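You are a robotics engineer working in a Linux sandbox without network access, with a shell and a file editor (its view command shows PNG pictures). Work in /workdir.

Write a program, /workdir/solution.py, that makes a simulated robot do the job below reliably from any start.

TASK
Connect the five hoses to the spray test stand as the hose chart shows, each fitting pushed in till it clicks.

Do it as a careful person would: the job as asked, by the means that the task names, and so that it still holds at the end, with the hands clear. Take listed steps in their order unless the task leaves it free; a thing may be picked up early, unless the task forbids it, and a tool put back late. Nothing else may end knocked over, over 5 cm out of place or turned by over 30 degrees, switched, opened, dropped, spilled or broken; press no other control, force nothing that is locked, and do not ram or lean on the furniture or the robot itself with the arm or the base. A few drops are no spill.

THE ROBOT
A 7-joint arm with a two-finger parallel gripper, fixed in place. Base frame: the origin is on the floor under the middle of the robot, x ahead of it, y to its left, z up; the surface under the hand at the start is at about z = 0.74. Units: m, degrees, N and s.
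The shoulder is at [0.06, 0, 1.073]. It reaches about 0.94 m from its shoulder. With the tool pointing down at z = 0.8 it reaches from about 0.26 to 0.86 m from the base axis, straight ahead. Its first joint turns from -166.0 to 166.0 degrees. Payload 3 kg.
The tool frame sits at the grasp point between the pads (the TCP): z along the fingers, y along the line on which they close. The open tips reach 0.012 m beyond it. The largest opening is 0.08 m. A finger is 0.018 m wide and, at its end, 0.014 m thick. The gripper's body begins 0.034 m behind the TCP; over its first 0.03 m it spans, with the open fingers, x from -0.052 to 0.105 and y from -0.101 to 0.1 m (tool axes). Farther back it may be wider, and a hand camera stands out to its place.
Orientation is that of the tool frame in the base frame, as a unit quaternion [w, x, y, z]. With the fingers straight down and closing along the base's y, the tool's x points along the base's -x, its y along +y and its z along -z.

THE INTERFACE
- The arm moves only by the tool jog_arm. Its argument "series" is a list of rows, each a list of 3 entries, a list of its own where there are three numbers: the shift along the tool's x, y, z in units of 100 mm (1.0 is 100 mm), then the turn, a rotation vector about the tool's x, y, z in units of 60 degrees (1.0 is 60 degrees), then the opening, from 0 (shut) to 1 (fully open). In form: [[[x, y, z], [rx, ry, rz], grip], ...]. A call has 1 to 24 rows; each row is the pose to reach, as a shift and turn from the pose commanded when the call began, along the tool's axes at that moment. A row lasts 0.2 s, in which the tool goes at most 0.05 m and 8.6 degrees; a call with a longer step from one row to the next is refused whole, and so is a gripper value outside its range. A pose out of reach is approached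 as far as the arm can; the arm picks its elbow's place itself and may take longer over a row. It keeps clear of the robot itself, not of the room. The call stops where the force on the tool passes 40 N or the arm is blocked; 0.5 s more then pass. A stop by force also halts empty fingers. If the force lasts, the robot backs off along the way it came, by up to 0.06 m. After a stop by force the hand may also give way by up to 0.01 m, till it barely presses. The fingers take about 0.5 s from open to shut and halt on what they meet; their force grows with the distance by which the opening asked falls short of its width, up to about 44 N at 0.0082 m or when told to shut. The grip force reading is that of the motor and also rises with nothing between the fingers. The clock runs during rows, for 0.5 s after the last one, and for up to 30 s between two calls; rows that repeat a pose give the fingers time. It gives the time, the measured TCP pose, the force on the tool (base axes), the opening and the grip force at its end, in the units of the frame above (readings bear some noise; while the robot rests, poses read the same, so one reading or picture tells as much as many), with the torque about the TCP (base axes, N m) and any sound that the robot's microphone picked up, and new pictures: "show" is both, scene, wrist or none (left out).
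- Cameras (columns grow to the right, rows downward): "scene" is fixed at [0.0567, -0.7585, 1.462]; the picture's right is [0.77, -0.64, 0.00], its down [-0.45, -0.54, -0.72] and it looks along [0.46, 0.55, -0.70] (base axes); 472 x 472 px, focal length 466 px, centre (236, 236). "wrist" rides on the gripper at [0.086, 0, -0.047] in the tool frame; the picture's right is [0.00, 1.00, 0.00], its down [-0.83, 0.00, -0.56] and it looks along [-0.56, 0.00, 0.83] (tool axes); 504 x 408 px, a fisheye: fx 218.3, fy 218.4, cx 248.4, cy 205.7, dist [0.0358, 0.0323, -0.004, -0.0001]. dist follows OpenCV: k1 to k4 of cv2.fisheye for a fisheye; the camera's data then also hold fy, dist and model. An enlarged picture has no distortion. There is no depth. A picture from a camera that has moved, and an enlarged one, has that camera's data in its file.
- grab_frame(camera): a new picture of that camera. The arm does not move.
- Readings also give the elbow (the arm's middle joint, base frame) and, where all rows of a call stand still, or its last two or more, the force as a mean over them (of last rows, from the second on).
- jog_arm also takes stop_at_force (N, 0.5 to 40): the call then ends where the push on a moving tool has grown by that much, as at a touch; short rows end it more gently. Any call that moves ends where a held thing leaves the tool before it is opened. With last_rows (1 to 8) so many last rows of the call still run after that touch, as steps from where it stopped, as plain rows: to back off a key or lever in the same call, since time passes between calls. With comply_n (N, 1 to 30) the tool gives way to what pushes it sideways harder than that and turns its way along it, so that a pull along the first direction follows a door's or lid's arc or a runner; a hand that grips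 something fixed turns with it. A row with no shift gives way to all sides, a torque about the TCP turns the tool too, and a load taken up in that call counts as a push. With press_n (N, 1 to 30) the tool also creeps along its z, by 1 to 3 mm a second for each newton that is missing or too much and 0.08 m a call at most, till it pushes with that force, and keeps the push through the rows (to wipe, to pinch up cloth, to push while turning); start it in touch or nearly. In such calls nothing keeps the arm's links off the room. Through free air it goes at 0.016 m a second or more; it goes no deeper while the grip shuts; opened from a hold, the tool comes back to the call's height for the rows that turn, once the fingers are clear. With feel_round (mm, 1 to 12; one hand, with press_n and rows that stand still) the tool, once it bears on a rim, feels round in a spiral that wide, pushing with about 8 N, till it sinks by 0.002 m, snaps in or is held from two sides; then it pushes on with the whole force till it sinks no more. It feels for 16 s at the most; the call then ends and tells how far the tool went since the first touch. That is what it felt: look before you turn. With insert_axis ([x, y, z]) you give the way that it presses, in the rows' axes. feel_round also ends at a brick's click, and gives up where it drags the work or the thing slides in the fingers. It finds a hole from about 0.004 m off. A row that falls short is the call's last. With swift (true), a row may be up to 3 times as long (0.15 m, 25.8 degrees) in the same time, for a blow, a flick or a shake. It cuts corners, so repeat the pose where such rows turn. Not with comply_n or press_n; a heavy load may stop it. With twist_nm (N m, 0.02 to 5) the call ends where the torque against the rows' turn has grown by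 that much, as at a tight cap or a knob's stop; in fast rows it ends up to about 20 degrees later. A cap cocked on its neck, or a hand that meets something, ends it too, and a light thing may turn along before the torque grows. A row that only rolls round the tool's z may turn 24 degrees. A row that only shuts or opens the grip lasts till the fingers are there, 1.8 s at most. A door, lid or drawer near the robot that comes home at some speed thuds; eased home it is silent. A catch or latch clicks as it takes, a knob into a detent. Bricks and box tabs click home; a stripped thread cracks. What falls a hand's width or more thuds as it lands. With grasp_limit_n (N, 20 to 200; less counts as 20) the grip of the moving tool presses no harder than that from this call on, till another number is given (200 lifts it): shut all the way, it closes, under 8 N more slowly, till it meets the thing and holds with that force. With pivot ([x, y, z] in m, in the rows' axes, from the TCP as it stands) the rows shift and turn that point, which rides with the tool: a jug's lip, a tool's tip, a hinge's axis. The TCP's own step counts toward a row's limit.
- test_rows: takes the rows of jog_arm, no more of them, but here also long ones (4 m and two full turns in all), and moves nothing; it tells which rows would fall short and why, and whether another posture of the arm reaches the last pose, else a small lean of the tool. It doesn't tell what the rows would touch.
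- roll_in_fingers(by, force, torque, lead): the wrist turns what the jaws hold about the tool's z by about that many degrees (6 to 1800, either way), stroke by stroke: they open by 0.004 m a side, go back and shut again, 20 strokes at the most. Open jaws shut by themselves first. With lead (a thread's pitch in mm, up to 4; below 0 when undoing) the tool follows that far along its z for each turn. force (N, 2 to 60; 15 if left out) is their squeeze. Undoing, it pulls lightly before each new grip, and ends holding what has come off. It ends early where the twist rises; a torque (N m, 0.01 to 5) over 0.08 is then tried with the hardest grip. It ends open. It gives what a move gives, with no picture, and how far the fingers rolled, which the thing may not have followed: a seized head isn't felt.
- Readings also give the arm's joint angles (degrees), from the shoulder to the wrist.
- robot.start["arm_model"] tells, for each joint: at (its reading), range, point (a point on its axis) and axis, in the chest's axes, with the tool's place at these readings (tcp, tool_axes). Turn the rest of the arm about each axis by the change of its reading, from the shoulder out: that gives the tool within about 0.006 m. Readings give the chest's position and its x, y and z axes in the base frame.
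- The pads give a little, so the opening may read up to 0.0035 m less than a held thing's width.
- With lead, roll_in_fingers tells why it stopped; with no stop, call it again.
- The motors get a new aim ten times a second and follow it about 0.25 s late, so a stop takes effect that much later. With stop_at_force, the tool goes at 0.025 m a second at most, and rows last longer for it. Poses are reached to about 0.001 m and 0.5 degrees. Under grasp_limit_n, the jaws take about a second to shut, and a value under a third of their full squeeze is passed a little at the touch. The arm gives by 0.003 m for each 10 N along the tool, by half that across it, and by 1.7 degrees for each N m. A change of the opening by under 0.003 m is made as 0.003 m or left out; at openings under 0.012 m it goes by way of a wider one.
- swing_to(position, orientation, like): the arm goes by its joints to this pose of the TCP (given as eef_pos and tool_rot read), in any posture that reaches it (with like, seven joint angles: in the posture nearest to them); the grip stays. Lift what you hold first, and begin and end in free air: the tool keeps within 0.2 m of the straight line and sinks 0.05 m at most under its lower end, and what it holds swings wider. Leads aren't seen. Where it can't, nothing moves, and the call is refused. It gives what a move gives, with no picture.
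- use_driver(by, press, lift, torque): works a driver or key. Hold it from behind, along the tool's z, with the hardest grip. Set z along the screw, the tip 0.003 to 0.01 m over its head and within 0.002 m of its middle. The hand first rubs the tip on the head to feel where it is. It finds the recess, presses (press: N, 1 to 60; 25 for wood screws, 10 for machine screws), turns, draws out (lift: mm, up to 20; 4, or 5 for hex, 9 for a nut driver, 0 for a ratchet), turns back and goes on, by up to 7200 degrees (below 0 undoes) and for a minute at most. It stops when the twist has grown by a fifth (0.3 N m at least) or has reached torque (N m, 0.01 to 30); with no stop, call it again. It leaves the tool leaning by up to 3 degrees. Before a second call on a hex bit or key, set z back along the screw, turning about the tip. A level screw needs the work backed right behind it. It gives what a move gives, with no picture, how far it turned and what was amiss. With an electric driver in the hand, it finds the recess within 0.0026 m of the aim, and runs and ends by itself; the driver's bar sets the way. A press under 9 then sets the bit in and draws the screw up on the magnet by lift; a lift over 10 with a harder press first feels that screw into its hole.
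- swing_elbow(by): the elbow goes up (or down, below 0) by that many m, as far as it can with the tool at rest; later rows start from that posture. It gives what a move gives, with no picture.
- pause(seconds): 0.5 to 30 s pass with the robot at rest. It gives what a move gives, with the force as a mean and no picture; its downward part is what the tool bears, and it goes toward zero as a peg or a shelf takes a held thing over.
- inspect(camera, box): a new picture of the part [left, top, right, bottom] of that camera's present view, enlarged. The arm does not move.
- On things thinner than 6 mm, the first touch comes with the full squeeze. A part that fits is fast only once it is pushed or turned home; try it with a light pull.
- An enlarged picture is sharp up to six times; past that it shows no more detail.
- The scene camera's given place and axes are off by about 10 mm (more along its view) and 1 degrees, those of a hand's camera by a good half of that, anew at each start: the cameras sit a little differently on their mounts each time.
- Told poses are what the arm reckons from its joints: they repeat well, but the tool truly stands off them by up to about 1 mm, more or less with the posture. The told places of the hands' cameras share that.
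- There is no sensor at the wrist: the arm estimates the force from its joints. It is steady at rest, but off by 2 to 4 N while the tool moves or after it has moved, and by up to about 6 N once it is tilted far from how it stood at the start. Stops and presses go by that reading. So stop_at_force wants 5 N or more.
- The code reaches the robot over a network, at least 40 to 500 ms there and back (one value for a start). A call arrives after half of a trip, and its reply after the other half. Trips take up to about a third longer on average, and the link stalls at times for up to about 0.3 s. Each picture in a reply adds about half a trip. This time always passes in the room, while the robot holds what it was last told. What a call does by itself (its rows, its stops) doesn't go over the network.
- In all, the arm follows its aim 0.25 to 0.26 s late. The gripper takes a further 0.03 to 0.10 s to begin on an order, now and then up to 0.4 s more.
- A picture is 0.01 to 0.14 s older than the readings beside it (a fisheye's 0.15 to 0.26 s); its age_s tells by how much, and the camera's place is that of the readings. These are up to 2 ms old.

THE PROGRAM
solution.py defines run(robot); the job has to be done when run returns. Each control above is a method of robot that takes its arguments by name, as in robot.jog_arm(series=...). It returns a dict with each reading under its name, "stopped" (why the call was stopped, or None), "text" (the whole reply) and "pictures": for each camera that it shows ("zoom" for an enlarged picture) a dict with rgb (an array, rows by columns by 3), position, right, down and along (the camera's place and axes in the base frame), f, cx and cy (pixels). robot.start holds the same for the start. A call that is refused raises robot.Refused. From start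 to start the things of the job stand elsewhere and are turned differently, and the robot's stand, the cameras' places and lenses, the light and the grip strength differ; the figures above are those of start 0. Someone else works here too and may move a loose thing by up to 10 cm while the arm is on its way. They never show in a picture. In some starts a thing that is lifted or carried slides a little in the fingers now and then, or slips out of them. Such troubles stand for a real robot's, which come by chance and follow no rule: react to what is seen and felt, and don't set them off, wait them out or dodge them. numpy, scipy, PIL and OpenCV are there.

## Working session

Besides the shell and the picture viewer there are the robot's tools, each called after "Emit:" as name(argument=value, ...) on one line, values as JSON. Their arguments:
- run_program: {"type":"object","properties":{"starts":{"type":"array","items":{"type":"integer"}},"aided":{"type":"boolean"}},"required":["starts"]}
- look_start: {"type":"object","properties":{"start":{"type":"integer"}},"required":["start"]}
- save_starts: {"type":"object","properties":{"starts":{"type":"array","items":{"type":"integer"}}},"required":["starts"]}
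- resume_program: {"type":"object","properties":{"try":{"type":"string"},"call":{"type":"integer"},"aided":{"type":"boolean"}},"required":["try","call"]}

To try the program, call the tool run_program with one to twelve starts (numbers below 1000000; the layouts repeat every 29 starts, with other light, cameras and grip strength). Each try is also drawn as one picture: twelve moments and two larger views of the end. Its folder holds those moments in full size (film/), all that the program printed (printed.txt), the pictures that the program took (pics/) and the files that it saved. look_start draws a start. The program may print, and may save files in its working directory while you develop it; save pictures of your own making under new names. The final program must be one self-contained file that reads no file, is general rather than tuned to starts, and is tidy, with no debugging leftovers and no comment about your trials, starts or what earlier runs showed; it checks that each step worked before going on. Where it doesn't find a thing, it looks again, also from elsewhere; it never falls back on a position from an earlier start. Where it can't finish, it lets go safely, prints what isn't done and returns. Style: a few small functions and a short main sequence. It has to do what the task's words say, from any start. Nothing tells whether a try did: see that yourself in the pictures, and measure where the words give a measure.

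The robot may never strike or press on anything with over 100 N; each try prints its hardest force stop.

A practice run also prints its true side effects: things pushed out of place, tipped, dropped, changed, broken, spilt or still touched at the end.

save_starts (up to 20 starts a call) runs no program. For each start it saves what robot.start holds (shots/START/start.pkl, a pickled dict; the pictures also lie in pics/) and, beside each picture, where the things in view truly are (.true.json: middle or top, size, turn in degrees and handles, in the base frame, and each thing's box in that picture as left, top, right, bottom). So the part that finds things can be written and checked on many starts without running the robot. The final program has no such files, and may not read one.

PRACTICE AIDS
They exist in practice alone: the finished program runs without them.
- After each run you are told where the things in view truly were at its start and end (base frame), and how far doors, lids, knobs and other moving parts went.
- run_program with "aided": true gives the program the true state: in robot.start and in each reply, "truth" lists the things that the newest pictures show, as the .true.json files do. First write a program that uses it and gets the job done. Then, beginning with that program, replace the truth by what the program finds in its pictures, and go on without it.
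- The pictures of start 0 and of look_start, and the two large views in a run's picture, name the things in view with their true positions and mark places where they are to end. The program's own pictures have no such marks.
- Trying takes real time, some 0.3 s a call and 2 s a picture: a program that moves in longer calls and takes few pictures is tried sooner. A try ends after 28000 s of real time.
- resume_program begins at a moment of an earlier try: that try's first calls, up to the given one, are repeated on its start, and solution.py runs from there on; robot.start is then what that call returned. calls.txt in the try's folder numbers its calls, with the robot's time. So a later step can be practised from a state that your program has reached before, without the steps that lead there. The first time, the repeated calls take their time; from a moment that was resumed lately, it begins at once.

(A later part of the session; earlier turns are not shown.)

View /workdir/tmp/a.png

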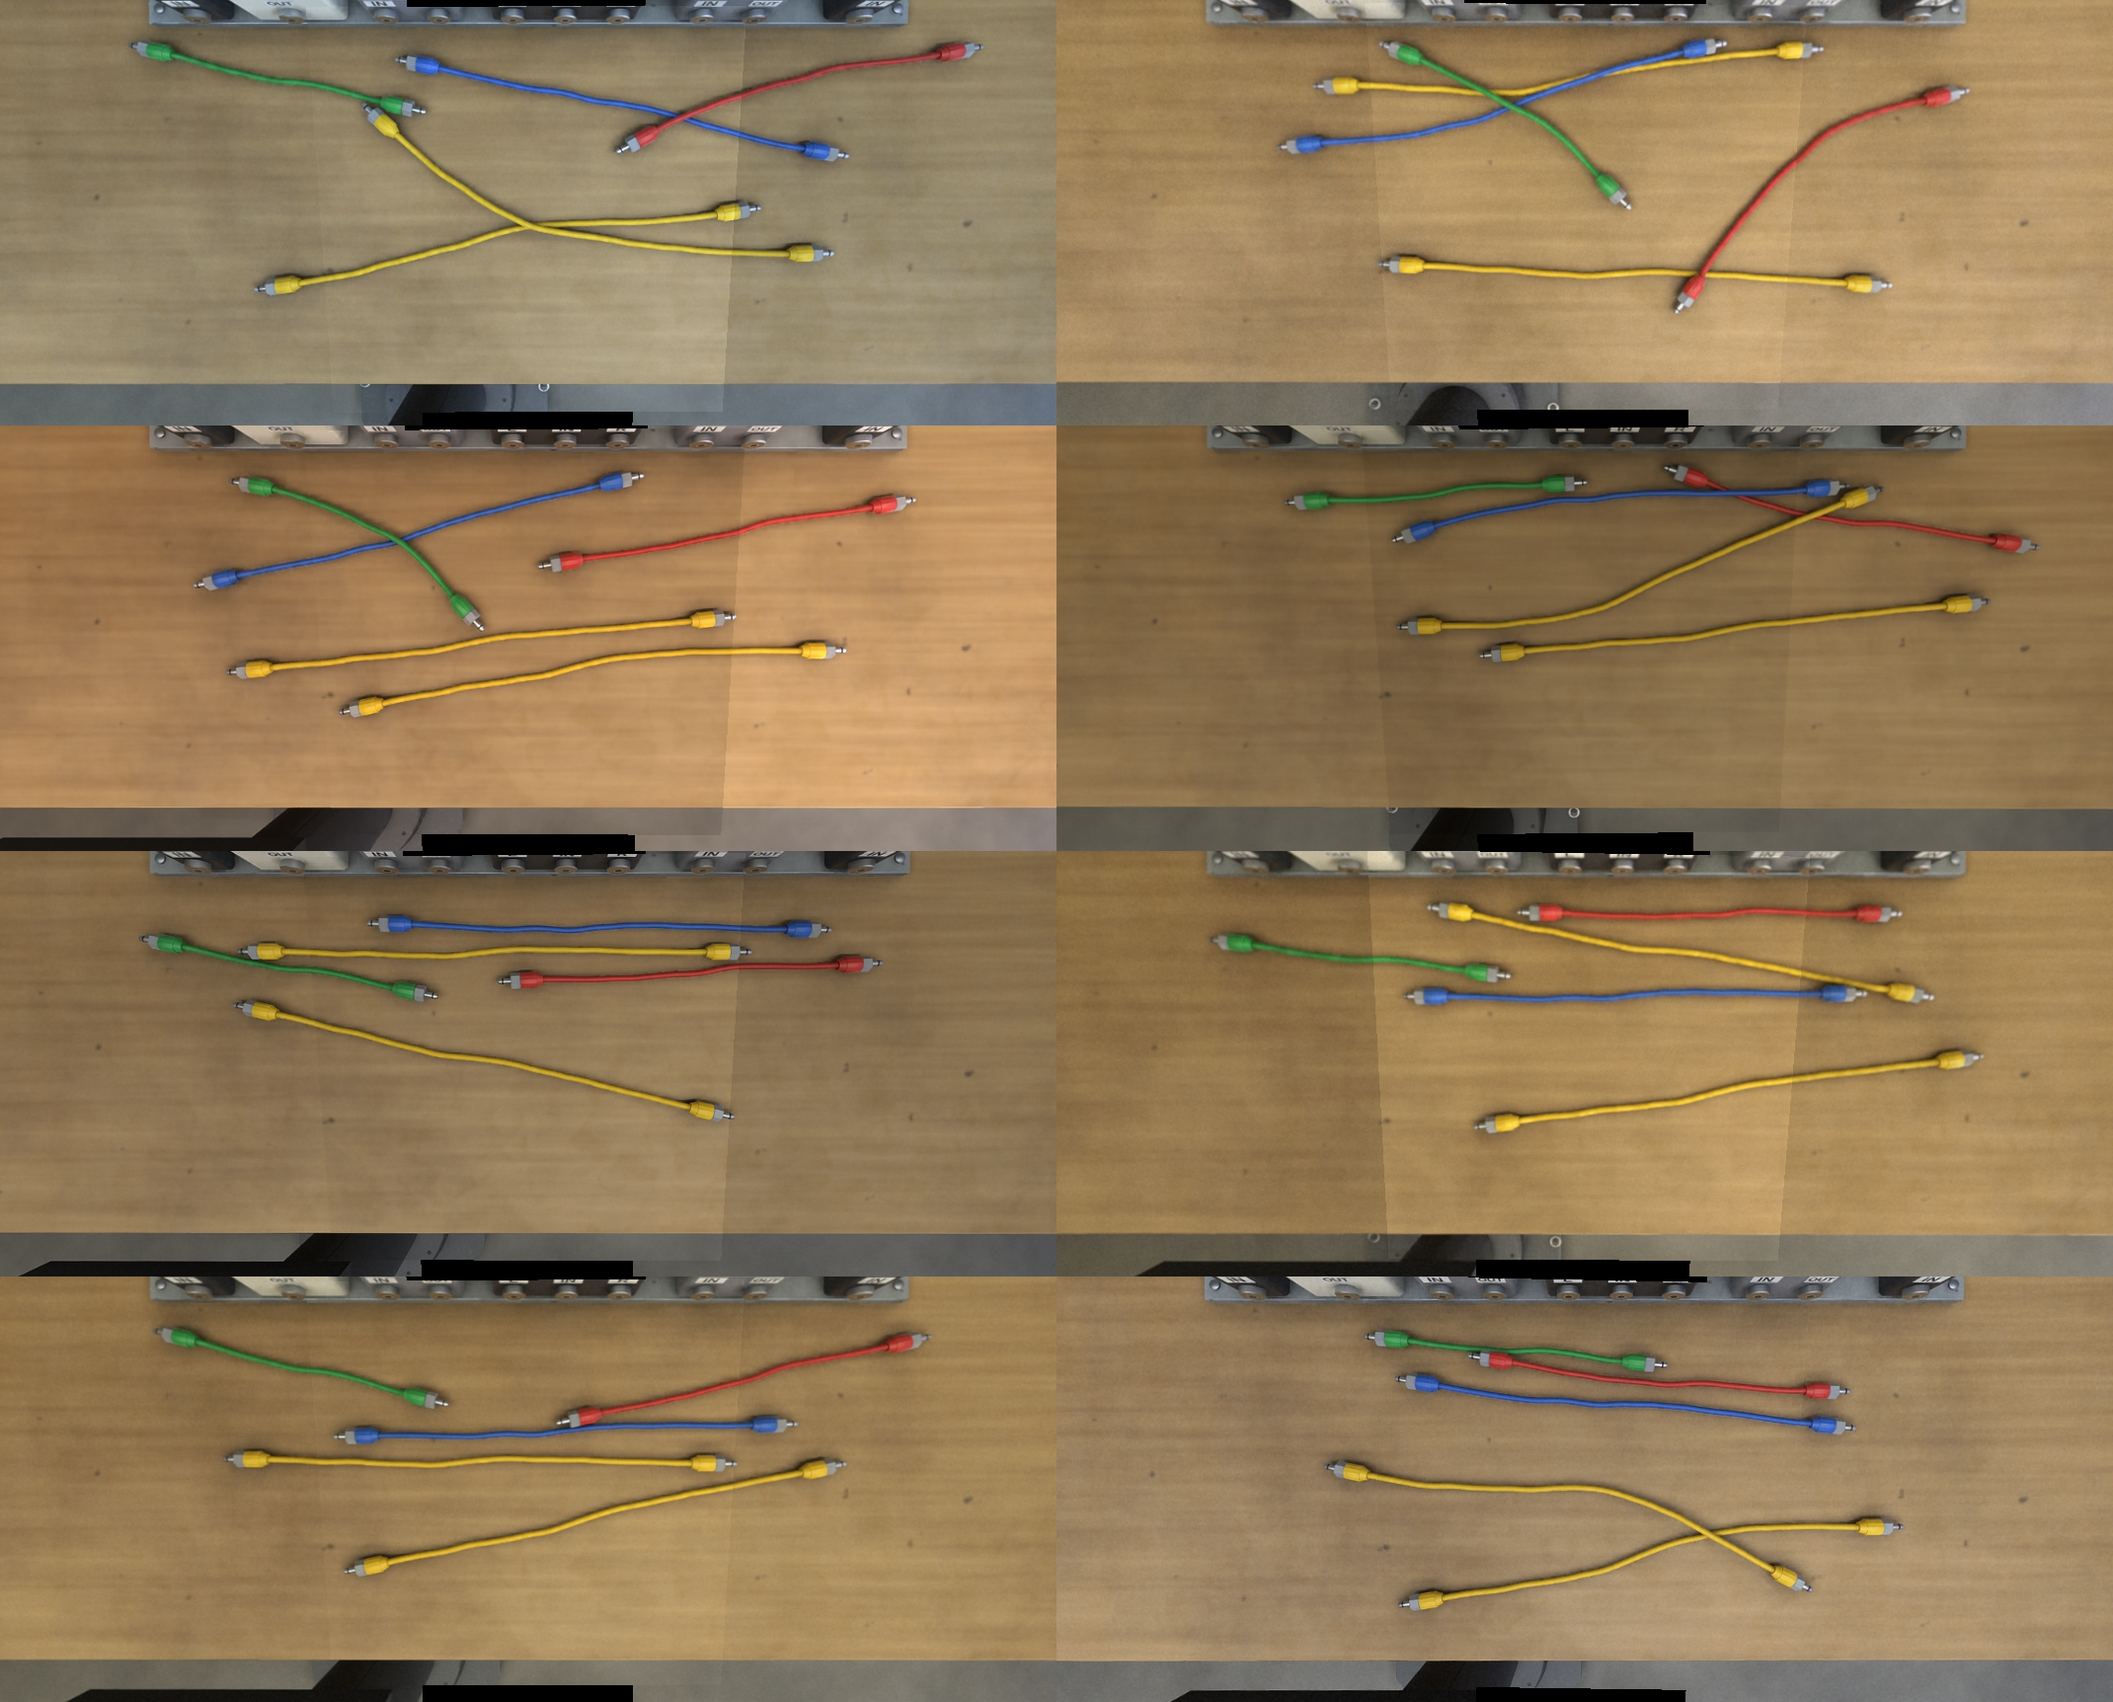

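```bash
cd /workdir && ls && ls src dev runs shots | head -100 && cat src/*.py
```

```text
dev
pics
runs
shots
solution.py
src
start0
tmp
dev:
base.py
e1.py
e2.py
e3.py
e4.py
e5.py
e6.py
e7.py
geo1.py
geo2.py
geo3.py
mont.py
t_map.py
t_stand.py

runs:
003_start1
004_start0
005_start0
006_start0
007_start0
008_start0
009_start0
010_start1
010_start8
011_start10
011_start11
011_start16
011_start20
011_start24
011_start29

shots:
0
1
10
11
12
13
14
15
16
17
18
19
2
20
21
22
23
24
25
26
27
28
29
3
30
31
4
5
6
7
8
9

src:
00_head.py
10_geom.py
20_arm.py
30_stand.py
35_survey.py
"""Connect the five hoses of the spray test stand.

Lengths are in m and angles in degrees. Once the stand is found, all places are given in its
frame: the origin lies on the table under the leftmost port, x points into the ports, y to the
left and z up. A heading is a direction in that frame; 0 points into the ports.
"""
import itertools
from dataclasses import dataclass

import cv2
import numpy as np
from scipy import ndimage, optimize
from scipy.spatial import cKDTree
from scipy.spatial.transform import Rotation

# The stand: its ports from left to right, and its parts as (x0, x1, y0, y1, top, colour).
PORT_NAMES = ["LEFT IN", "TANK OUT", "FILTER IN", "FILTER OUT", "METER L", "METER IN", "METER R",
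              "PUMP IN", "PUMP OUT", "RIGHT IN"]
PORT_HEIGHT = 0.036
PORTS = np.array([[0, -y / 1000, PORT_HEIGHT] for y in (0, 90, 180, 230, 300, 350, 400, 480, 530, 630)])
WOOD, STEEL, WHITE, BLACK = (150, 110, 65), (115, 115, 115), (205, 200, 185), (35, 35, 35)
PARTS = [(0.004, 0.125, -0.700, 0.070, 0.012, STEEL),
         (0.008, 0.050, -0.021, 0.021, 0.068, BLACK),
         (0.008, 0.100, -0.136, -0.044, 0.132, WHITE),
         (0.037, 0.071, -0.107, -0.073, 0.142, BLACK),
         (0.008, 0.050, -0.251, -0.159, 0.068, STEEL),
         (0.065, 0.101, -0.223, -0.187, 0.108, (35, 65, 160)),
         (0.008, 0.050, -0.421, -0.279, 0.068, BLACK),
         (0.008, 0.050, -0.551, -0.459, 0.068, STEEL),
         (0.050, 0.110, -0.526, -0.484, 0.062, BLACK),
         (0.008, 0.050, -0.651, -0.609, 0.068, BLACK)]
LABELS = [(0.014, 0.032, -y - w, -y + w, 0.0685, WHITE)
          for y, w in ((0, 0.016), (0.205, 0.03), (0.35, 0.03), (0.505, 0.03), (0.63, 0.016))]
TABLE_GUESS = 0.74

# The hand, in the tool's axes.
FULL_OPENING = 0.08
CAMERA = np.array([0.086, 0.0, -0.047])
CAMERA_AXES = np.array([[0.0, 1.0, 0.0], [-0.827, 0.0, -0.562], [-0.562, 0.0, 0.827]]).T


# ---------------------------------------------------------------- geometry and cameras

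def turn(axis, degrees):
    return Rotation.from_euler(axis, degrees, degrees=True).as_matrix()


def direction(heading):
    return np.array([np.cos(np.radians(heading)), np.sin(np.radians(heading)), 0.0])


def heading_of(vector):
    return float(np.degrees(np.arctan2(vector[1], vector[0])))


def wrap(angle, low=-180.0):
    return (angle - low) % 360 + low


def up(height):
    return np.array([0.0, 0.0, height])


def grid(xs, ys, z):
    """Points of a level plane, with x along the rows and y along the columns."""
    return np.stack(np.broadcast_arrays(xs[:, None], ys[None, :], z), -1)


@dataclass
class Frame:
    origin: np.ndarray
    yaw: float

    def __post_init__(self):
        self.axes = turn("z", self.yaw)

    def to_base(self, points):
        return self.origin + points @ self.axes.T

    def from_base(self, points):
        return (points - self.origin) @ self.axes


BASE = Frame(np.zeros(3), 0.0)


class View:
    """A picture with its camera placed in a frame; mount is the camera's shift and turn on its mount."""

    def __init__(self, picture, frame=BASE, mount=np.zeros(6)):
        self.picture, self.rgb = picture, picture["rgb"]
        axes = Rotation.from_matrix(np.array([picture[k] for k in ("right", "down", "along")]).T).as_matrix()
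        self.position = frame.from_base(picture["position"] + axes @ mount[:3])
        self.axes = frame.axes.T @ axes @ Rotation.from_rotvec(mount[3:]).as_matrix()

    def project(self, points):
        local = (points - self.position) @ self.axes
        flat = local[..., :2] / np.maximum(local[..., 2:], 1e-4)
        if "dist" in self.picture:
            radius = np.maximum(np.linalg.norm(flat, axis=-1, keepdims=True), 1e-9)
            angle = np.arctan(radius)
            flat = flat / radius * angle * np.polyval([*self.picture["dist"][::-1], 1], angle ** 2)
        return flat * self.picture["f"] + (self.picture["cx"], self.picture["cy"])

    def shows(self, points, border=0):
        pixels = self.project(points)
        return ((pixels > border) & (pixels < np.array(self.rgb.shape[1::-1]) - border)).all(-1)

    def sample(self, points, image=None):
        """The colours at a two-dimensional array of points."""
        pixels = (self.project(points) - 0.5).astype(np.float32)
        return cv2.remap(self.rgb if image is None else image, pixels[..., 0], pixels[..., 1], cv2.INTER_LINEAR)


# ---------------------------------------------------------------- the arm

class Trouble(Exception):
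    """A step did not work out; the job goes on from a fresh look."""


@dataclass
class Pose:
    """The hand's place; its camera is behind it along heading, and its fingers lean forward by tilt."""
    position: np.ndarray
    heading: float = 0.0
    tilt: float = 0.0

    @property
    def axes(self):
        return turn("z", self.heading) @ turn("y", -self.tilt) @ np.diag([-1.0, 1.0, -1.0])

    def shifted(self, by):
        return Pose(self.position + by, self.heading, self.tilt)

    def at_height(self, z):
        return self.shifted(up(z - self.position[2]))


def camera_at(position, heading, tilt):
    """The pose that puts the hand's camera at this position."""
    pose = Pose(np.array(position, float), heading, tilt)
    return pose.shifted(-pose.axes @ CAMERA)


class Arm:
    def __init__(self, robot):
        self.robot, self.reading = robot, robot.start
        self.frame, self.mount = BASE, np.zeros(6)
        self.opening = robot.start["width"]
        self.wide_picture = robot.start["pictures"].get("wrist")

    @property
    def position(self):
        return self.frame.from_base(np.array(self.reading["eef_pos"]))

    @property
    def axes(self):
        return self.frame.axes.T @ Rotation.from_quat(self.reading["tool_rot"], scalar_first=True).as_matrix()

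    @property
    def pose(self):
        heading = heading_of(self.axes[:, 1]) - 90
        tilt = np.degrees(np.arctan2(self.axes[:, 2] @ direction(heading), -self.axes[2, 2]))
        return Pose(self.position, heading, tilt)

    @property
    def force(self):
        return np.array(self.reading.get("mean force", self.reading["force"])) @ self.frame.axes

    @property
    def width(self):
        return self.reading["width"]

    def bearing(self, position):
        """The heading from the robot's base toward a position."""
        return heading_of(position - self.frame.from_base(np.zeros(3)))

    def unwound(self, pose):
        """The pose's heading, counted the way round that the last joint can turn to it."""
        return wrap(pose.heading, self.bearing(pose.position) - 135)

    def jog(self, shifts, turns=None, **options):
        """One call of jog_arm, with shifts and turns (rotation vectors) in the tool's axes."""
        turns = np.zeros((len(shifts), 3)) if turns is None else turns
        rows = [[(np.array(s) * 10).tolist(), (np.array(t) / 60).tolist(), self.opening / FULL_OPENING]
                for s, t in zip(shifts, turns)]
        self.reading = self.robot.jog_arm(series=rows, **options)
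        if "out of reach" in self.reading["text"]:
            raise Trouble("a pose is out of reach")
        return self.reading["stopped"]

    def travel(self, goal, step=0.04, **options):
        """Go straight to a pose; tells why the move was stopped, or None."""
        while True:
            start, axes = self.pose, self.axes
            here = np.r_[start.position, self.unwound(start), start.tilt]
            way = np.r_[goal.position, self.unwound(goal), goal.tilt] - here
            count = max(1, int(np.ceil(max(np.linalg.norm(way[:3]) / step, np.linalg.norm(way[3:]) / 7.5))))
            poses = [Pose(p[:3], *p[3:]) for p in here + way * np.arange(1, min(count, 22) + 1)[:, None] / count]
            stopped = self.jog([(p.position - start.position) @ axes for p in poses],
                               [Rotation.from_matrix(axes.T @ p.axes).as_rotvec(degrees=True) for p in poses], **options)
            if stopped or len(poses) == count:
                return stopped

    def move(self, goal, **options):
        stopped = self.travel(goal, **options)
        if stopped:
            raise Trouble(stopped)

    def settle(self, goal):
        """Take out what is left between the hand and a pose that it has just gone to."""
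        for _ in range(2):
            if np.linalg.norm(goal.position - self.position) > 0.0005:
                self.move(goal)

    def swing(self, goal):
        """Go by the joints to a pose in free air, ending with the elbow up."""
        place = self.frame.to_base(goal.position)
        shoulder = heading_of(place)
        like = [shoulder, 15, 0, 130, 0, 35, self.bearing(goal.position) - self.unwound(goal)]
        orientation = Rotation.from_matrix(self.frame.axes @ goal.axes).as_quat(scalar_first=True)
        try:
            self.reading = self.robot.swing_to(position=place.tolist(), orientation=orientation.tolist(), like=like)
        except self.robot.Refused as refusal:
            print("swing refused:", refusal)
            return self.move(goal)
        if self.reading["stopped"]:
            raise Trouble(self.reading["stopped"])

    def grip(self, opening, **options):
        self.opening = opening
        self.jog(np.zeros((2, 3)), **options)

    def look(self, points):
        """An enlarged picture of the hand's camera that takes in these points."""
        wide = dict(self.wide_picture, position=self.frame.to_base(self.position + self.axes @ CAMERA))
        wide.update(zip(("right", "down", "along"), (self.frame.axes @ self.axes @ CAMERA_AXES).T))
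        pixels = View(wide, self.frame, self.mount).project(np.reshape(points, (-1, 3)))
        size = wide["rgb"].shape[1::-1]
        box = np.r_[np.clip(pixels.min(0), 0, np.subtract(size, 20)), np.clip(pixels.max(0), 20, size)]
        picture = self.robot.inspect(camera="wrist", box=[int(round(b)) for b in box])["pictures"]["zoom"]
        return View(picture, self.frame, self.mount)


# ---------------------------------------------------------------- finding the stand

def stand_pattern():
    """Points on the stand's upper faces and on the table before it, with their colours."""
    points, colours = [], []
    for x, y in itertools.product((-0.02, 0.023, 0.042, 0.055, 0.083), np.arange(-0.68, 0.06, 0.0225)):
        tops = [part[4:] for part in PARTS + LABELS if part[0] < x < part[1] and part[2] < y < part[3]]
        top, colour = max(tops, default=(0.0, WOOD))
        if top != PARTS[0][4] or not -0.65 < y < 0.02 or x < 0.03:
            points.append((x, y, top))
            colours.append(colour)
    return np.array(points), np.array(colours, np.float32)


def pattern_match(view, image, poses):
    """How well the stand's colours correlate with the picture, for poses (x, y, yaw) of its middle."""
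    points, colours = stand_pattern()
    points = points - PORTS[5] * (1, 1, 0)
    cos, sin = np.cos(np.radians(poses[:, 2:])), np.sin(np.radians(poses[:, 2:]))
    placed = np.stack(np.broadcast_arrays(poses[:, :1] + cos * points[:, 0] - sin * points[:, 1],
                                          poses[:, 1:2] + sin * points[:, 0] + cos * points[:, 1],
                                          TABLE_GUESS + points[:, 2]), -1)
    seen, wanted = view.sample(placed, image), opponent(colours)
    seen, wanted = seen - seen.mean(1, keepdims=True), wanted - wanted.mean(0)
    return (seen * wanted).sum((1, 2)) / np.sqrt((seen ** 2).sum((1, 2)) * (wanted ** 2).sum() + 1e-6)


def opponent(rgb):
    """Lightness and two strengthened colour differences."""
    return np.sqrt(rgb) @ np.array([[0.33, 1.0, 1.0], [0.33, -1.0, 0.5], [0.33, 0.0, -1.5]], np.float32)


def search_stand(view, guess=None):
    """The frame in which the stand fits the picture best, and that fit (up to 1)."""
    image = opponent(view.rgb.astype(np.float32))
    if guess is None:
        places = grid(np.arange(-1, 1, 0.02), np.arange(-1, 1, 0.02), TABLE_GUESS).reshape(-1, 3)
        places = places[view.shows(places, 40) & (np.abs(np.hypot(*places.T[:2]) - 0.68) < 0.25)]
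        poses = np.array([(*p[:2], heading_of(p) + a) for p in places for a in range(-72, 73, 4)])
    else:
        poses = np.array([(*guess.to_base(PORTS[5])[:2], guess.yaw)])
    for blur, step in ((3, 0.0), (2, 0.012), (1.5, 0.006), (1, 0.003), (1, 0.0015)):
        steps = np.array(list(itertools.product(range(-2, 3) if step else [0], repeat=3))) * step * (1, 1, 160)
        poses = (poses[:, None] + steps).reshape(-1, 3)
        smooth = cv2.GaussianBlur(image, None, blur)
        scores = np.concatenate([pattern_match(view, smooth, poses[i:i + 2000]) for i in range(0, len(poses), 2000)])
        poses = poses[np.argsort(-scores)[:8 if step else 40]]
    x, y, yaw = poses[0]
    return Frame(np.array([x, y, TABLE_GUESS]) - turn("z", yaw) @ (PORTS[5] * (1, 1, 0)), yaw), scores.max()


def find_hole(view, port, reach):
    """The middle of a port's hole, looked for in the ports' plane within reach of port, or None."""
    pixel, rim = 0.0002, 25
    offsets = np.arange(-round(reach / pixel) - rim, round(reach / pixel) + rim + 1) * pixel
    patch = view.sample(port + grid(offsets, offsets, 0.0)[..., ::-1]).astype(np.float32).mean(2)
    radius = np.hypot(*np.mgrid[-rim:rim + 1, -rim:rim + 1]) * pixel
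    hole = np.select([radius < 0.0035, radius < 0.0042], [0.0, 1.5], 0.9).astype(np.float32)
    match = cv2.matchTemplate(patch, hole, cv2.TM_CCOEFF_NORMED)
    i, j = np.unravel_index(match.argmax(), match.shape)
    if match[i, j] < 0.72 or min(i, j) == 0 or max(i, j) == len(match) - 1:
        return None
    return port + (0, offsets[j + rim] + pixel * peak_shift(match[i, j - 1:j + 2]),
                   offsets[i + rim] + pixel * peak_shift(match[i - 1:i + 2, j]))


def peak_shift(three):
    return (three[2] - three[0]) / (2 * (2 * three[1] - three[0] - three[2]) + 1e-9)


def fit_ports(pictures, frame, mount, reach):
    """The stand's frame and the hand camera's mount that put the ports where the pictures show holes."""
    sights = []
    for picture in pictures:
        view = View(picture, frame, mount)
        for port in PORTS[view.shows(PORTS, 25)]:
            hole = find_hole(view, port, reach)
            if hole is not None:
                sights.append((picture, port, view.project(hole)))

    def misfit(x):
        placed = Frame(x[:3], np.degrees(x[3]))
        pixels = [View(picture, placed, x[4:]).project(port) - pixel for picture, port, pixel in sights]
        return np.concatenate(pixels + [x[4:7] / 0.01, x[7:] / 0.02, [(x[2] - TABLE_GUESS) / 0.01]])

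    fit = optimize.least_squares(misfit, np.r_[frame.origin, np.radians(frame.yaw), mount], loss="soft_l1", x_scale=1e-3)
    good = np.hypot(*fit.fun[:-7].reshape(-1, 2).T) < 2.5
    return Frame(fit.x[:3], np.degrees(fit.x[3])), fit.x[4:], int(good.sum())


def box_round(centre, *half_sizes):
    return centre + np.array(list(itertools.product((-1, 1), repeat=3))) * half_sizes


def locate_stand(arm):
    """Find the stand roughly in the scene picture, and then better from above with the hand's camera."""
    picture = arm.robot.start["pictures"]["scene"]
    for _ in range(3):
        arm.frame, _ = search_stand(View(picture))
        arm.swing(camera_at((-0.15, PORTS[5, 1] + 0.05, 0.42), 0, -10))
        above = View(arm.robot.grab_frame(camera="wrist")["pictures"]["wrist"])
        for guess in (arm.frame, None):
            frame, score = search_stand(above, guess)
            print("stand", frame, score)
            if score > 0.62:
                arm.frame = frame
                return
        picture = arm.robot.grab_frame(camera="scene")["pictures"]["scene"]
    raise Trouble("the stand was not found")


def measure_ports(arm):
    """Look at the ports from several sides, to place both the stand and the camera on its mount."""
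    pictures = []
    for y, heading, tilt, distance in ((-0.56, -10, 24, 0.22), (-0.50, -38, 5, 0.24), (-0.44, 25, 5, 0.24),
                                       (-0.28, 0, 0, 0.22), (-0.14, -30, 0, 0.24), (-0.09, 30, 0, 0.24)):
        target = np.array([0, y, PORT_HEIGHT])
        elevation = np.radians(46 - tilt)
        pose = camera_at(target - distance * (direction(heading) * np.cos(elevation) - up(np.sin(elevation))),
                         heading, tilt)
        (arm.move if pictures else arm.swing)(pose)
        arm.jog(np.zeros((1, 3)))
        pictures.append(arm.look(box_round(target, 0.0, 0.11, 0.02)).picture)
    for reach in (0.02, 0.006):
        arm.frame, arm.mount, holes = fit_ports(pictures, arm.frame, arm.mount, reach)
        print(arm.frame, arm.mount, holes)
    if holes < 10:
        raise Trouble("too few ports were seen")
```

```bash
cd /workdir && cat dev/e7.py dev/t_map.py dev/mont.py && cat shots/0/pics/*scene*.true.json | head -150
```

```text
import pickle
np.set_printoptions(precision=4,suppress=True,linewidth=200)
def run(robot):
    arm=Arm(robot)
    locate_stand(arm); measure_ports(arm)
    arm.move(arm.pose.at_height(0.22))
    arm.swing(camera_at((-0.16,-0.315,0.52),0,-25)); arm.jog(np.zeros((1,3)))
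    print(arm.reading['clock'],arm.reading['joint angles'])
    tiles=[arm.look(box_round(np.array([-0.18,y,0]),0.2,0.2,0)).picture for y in (0.03,-0.315,-0.66)]
    r=robot.grab_frame(camera='wrist')
    T=[t for t in robot.start['truth'] if 'fitting' in t['name']]
    loc=[]
    for t in T[::2]:
        c=arm.frame.from_base(np.array(t['centre']))
        p=camera_at((c[0]-0.01,c[1],0.22),0,-10)
        try: (arm.move if loc else arm.swing)(p); arm.jog(np.zeros((1,3)))
        except Trouble: continue
        loc.append(arm.look(box_round(c,0.07,0.07,0)).picture)
    pickle.dump(dict(frame=(arm.frame.origin,arm.frame.yaw),mount=arm.mount,tiles=tiles,wide=r['pictures']['wrist'],truth=robot.start['truth'],loc=loc),open('data.pkl','wb'))
import pickle,json,time,glob
exec(''.join(open(f).read() for f in sorted(glob.glob('src/*.py'))))
ims=[]
for f in sorted(glob.glob('runs/*/data.pkl')):
    d=pickle.load(open(f,'rb')); fr=Frame(*d['frame'])
    X=grid(np.arange(0.03,-0.4,-0.001),np.arange(0.22,-0.85,-0.001),0.005)
    out=np.zeros(X.shape,np.uint8)
    for k in (0,2,1):
        v=View(d['tiles'][k],fr,d['mount']); m=v.shows(X,1); out[m]=v.sample(X)[m]
    print(f,[t['rgb'].shape for t in d['tiles']],[t['f'] for t in d['tiles']])
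    ims.append(out)
cv2.imwrite('tmp/a.png',np.vstack([np.hstack(ims[k:k+2]) for k in range(0,8,2)])[...,::-1])
import sys,pickle,cv2,numpy as np,glob
f=sys.argv[1] if len(sys.argv)>1 and sys.argv[1]!='-' else sorted(glob.glob('/workdir/runs/*/log.pkl'))[-1]
S=int(sys.argv[2]) if len(sys.argv)>2 else 400
n=int(sys.argv[3]) if len(sys.argv)>3 else 4
L=pickle.load(open(f,'rb'))
ims=[]
for t,r,l in L:
    i=list(r['pictures'].values())[0]['rgb'][...,::-1]; k=S/max(i.shape); i=cv2.resize(i,None,fx=k,fy=k,interpolation=cv2.INTER_AREA)
    o=np.zeros((S,S,3),np.uint8); o[:i.shape[0],:i.shape[1]]=i[:S,:S]; cv2.putText(o,t,(4,16),0,0.55,(255,255,255),1); ims.append(o)
while len(ims)%n: ims.append(ims[0]*0)
cv2.imwrite('/workdir/tmp/a.png',np.vstack([np.hstack(ims[k:k+n]) for k in range(0,len(ims),n)]))
{"time_s": 0.0, "things": [{"name": "green hose", "centre": [0.536, -0.166, 0.744], "corners": [[0.546, -0.056, 0.748], [0.525, -0.275, 0.748], [0.525, -0.275, 0.748], [0.546, -0.056, 0.748]], "top_z": 0.748, "box": [204, 200, 259, 256]}, {"name": "green hose fitting", "centre": [0.548, -0.036, 0.748], "size": [0.015, 0.015, 0.045], "yaw": -130.0, "tilt": 90, "foot_top_z": [0.74, 0.755], "box": [195, 190, 207, 202]}, {"name": "green hose fitting", "centre": [0.523, -0.296, 0.748], "size": [0.015, 0.015, 0.045], "yaw": -170.0, "tilt": 90, "foot_top_z": [0.74, 0.755], "box": [258, 254, 273, 269]}, {"name": "blue hose", "centre": [0.481, -0.276, 0.743], "corners": [[0.5, -0.087, 0.748], [0.461, -0.465, 0.748], [0.461, -0.465, 0.748], [0.5, -0.087, 0.748]], "top_z": 0.748, "box": [197, 215, 304, 331]}, {"name": "blue hose fitting", "centre": [0.504, -0.067, 0.748], "size": [0.015, 0.015, 0.045], "yaw": -179.0, "tilt": 90, "foot_top_z": [0.74, 0.755], "box": [188, 204, 199, 217]}, {"name":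 "blue hose fitting", "centre": [0.459, -0.485, 0.748], "size": [0.015, 0.015, 0.045], "yaw": -177.0, "tilt": 90, "foot_top_z": [0.74, 0.755], "box": [301, 328, 321, 349]}, {"name": "red hose", "centre": [0.506, -0.309, 0.743], "corners": [[0.524, -0.16, 0.748], [0.495, -0.459, 0.748], [0.495, -0.459, 0.748], [0.524, -0.16, 0.748]], "top_z": 0.748, "box": [225, 227, 313, 319]}, {"name": "red hose fitting", "centre": [0.527, -0.14, 0.748], "size": [0.015, 0.015, 0.045], "yaw": -9.0, "tilt": 90, "foot_top_z": [0.739, 0.757], "box": [215, 216, 228, 230]}, {"name": "red hose fitting", "centre": [0.494, -0.479, 0.748], "size": [0.015, 0.015, 0.045], "yaw": -176.0, "tilt": 90, "foot_top_z": [0.74, 0.755], "box": [312, 316, 332, 335]}, {"name": "yellow hose", "centre": [0.38, -0.226, 0.745], "corners": [[0.41, -0.015, 0.748], [0.314, -0.426, 0.749], [0.314, -0.426, 0.749], [0.41, -0.015, 0.748]], "top_z": 0.749, "box": [146, 216, 228, 361]}, {"name": "yellow hose fitting", "centre": [0.414, 0.005, 0.748], "size": [0.015, 0.015, 0.045], "yaw": 176.0, "tilt": 90, "foot_top_z": [0.74, 0.755], "box": [139, 205, 149, 218]}, {"name": "yellow hose fitting", "centre": [0.304, -0.444, 0.748], "size": [0.015, 0.015, 0.045], "yaw": -118.0, "tilt": 87, "foot_top_z": [0.739, 0.757], "box": [223, 360, 236, 387]}, {"name": "yellow hose", "centre": [0.328, -0.301, 0.743], "corners": [[0.286, -0.09, 0.748], [0.286, -0.09, 0.748], [0.357, -0.512, 0.748], [0.357, -0.512, 0.748]], "top_z": 0.748, "box": [115, 260, 280, 383]}, {"name": "yellow hose fitting", "centre": [0.283, -0.07, 0.748], "size": [0.015, 0.015, 0.045], "yaw": -163.0, "tilt": 90, "foot_top_z": [0.74, 0.755], "box": [102, 250, 118, 263]}, {"name": "yellow hose fitting", "centre": [0.357, -0.532, 0.748], "size": [0.015, 0.015, 0.045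], "yaw": -161.0, "tilt": 90, "foot_top_z": [0.74, 0.755], "box": [278, 381, 300, 403]}]}
```

```bash
cd /workdir && python dev/t_map.py && cat dev/e6.py | head -80; ls runs/009_start0 runs/011_start10
```

```text
runs/010_start1/data.pkl [(504, 504, 3), (504, 504, 3), (504, 504, 3)] [494.0, 592.1, 496.1]
runs/010_start8/data.pkl [(504, 504, 3), (504, 504, 3), (504, 504, 3)] [499.9, 592.9, 488.4]
runs/011_start10/data.pkl [(504, 504, 3), (504, 504, 3), (504, 504, 3)] [506.0, 609.5, 517.8]
runs/011_start11/data.pkl [(504, 504, 3), (504, 504, 3), (504, 504, 3)] [518.4, 614.5, 519.3]
runs/011_start16/data.pkl [(504, 504, 3), (504, 504, 3), (504, 504, 3)] [486.6, 593.7, 504.3]
runs/011_start20/data.pkl [(504, 504, 3), (504, 504, 3), (504, 504, 3)] [520.2, 610.4, 509.7]
runs/011_start24/data.pkl [(504, 504, 3), (504, 504, 3), (504, 504, 3)] [506.6, 606.3, 511.4]
runs/011_start29/data.pkl [(504, 504, 3), (504, 504, 3), (504, 504, 3)] [498.5, 588.3, 492.4]
def run(robot):
    a=Arm(robot)
    port=np.array([0.5788,0.0801,0.7758]); rel=np.array([-0.029,0.0004,0.0192]); R=toolR(0,20)
    def depth(): return round(((a.p+a.R@rel-port)*1e3)[0],1), ((a.p+a.R@rel-port)*1e3)[1:].round(1)
    def push(d,**kw):
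        n=int(np.ceil(abs(d)/0.001)); v=a.R.T@np.array([d,0,0])*10
        return a.rows([[list(v*i/n),[0,0,0],0] for i in range(1,n+1)],**kw)
    for dy,dz in ((0,0),(1.5,0),(2.5,0),(3.5,0),(0,1.5),(0,2.5),(0,-1.5),(0,-2.5),(0,-3.5)):
        p=port+np.array([-4,dy,dz])*1e-3-R@rel
        a.go(p,R,hold=1); a.settle(p,R); d0=depth()
        r=push(0.012,stop_at_force=7)
        r2=a.snap('in','wrist',[188,210,308,330])
        print(dy,dz,d0,'->',depth(),r['force'],r['stopped'],r.get('heard'),fits(r2)[6])
        push(-0.012)
    for dy,dz in ((3.5,0),(0,-4),(-3,3)):
        p=port+np.array([-2,dy,dz])*1e-3-R@rel
        a.go(p,R,hold=1); a.settle(p,R); d0=depth()
        t=a.last['clock']
        r=a.rows([[[0,0,0],[0,0,0],0]]*4,press_n=9,feel_round=6,insert_axis=list(a.R.T@[1,0,0]))
        r2=a.snap('in','wrist',[188,210,308,330])
        print('feel',dy,dz,d0,'->',depth(),r['clock']-t,fits(r2)[6],brief(r))
        push(-0.016)
    a.save()
runs/009_start0:
calls.txt
film
film.png
log.pkl
pics
printed.txt
solution.py

runs/011_start10:
calls.txt
data.pkl
film
film.png
pics
printed.txt
solution.py
```

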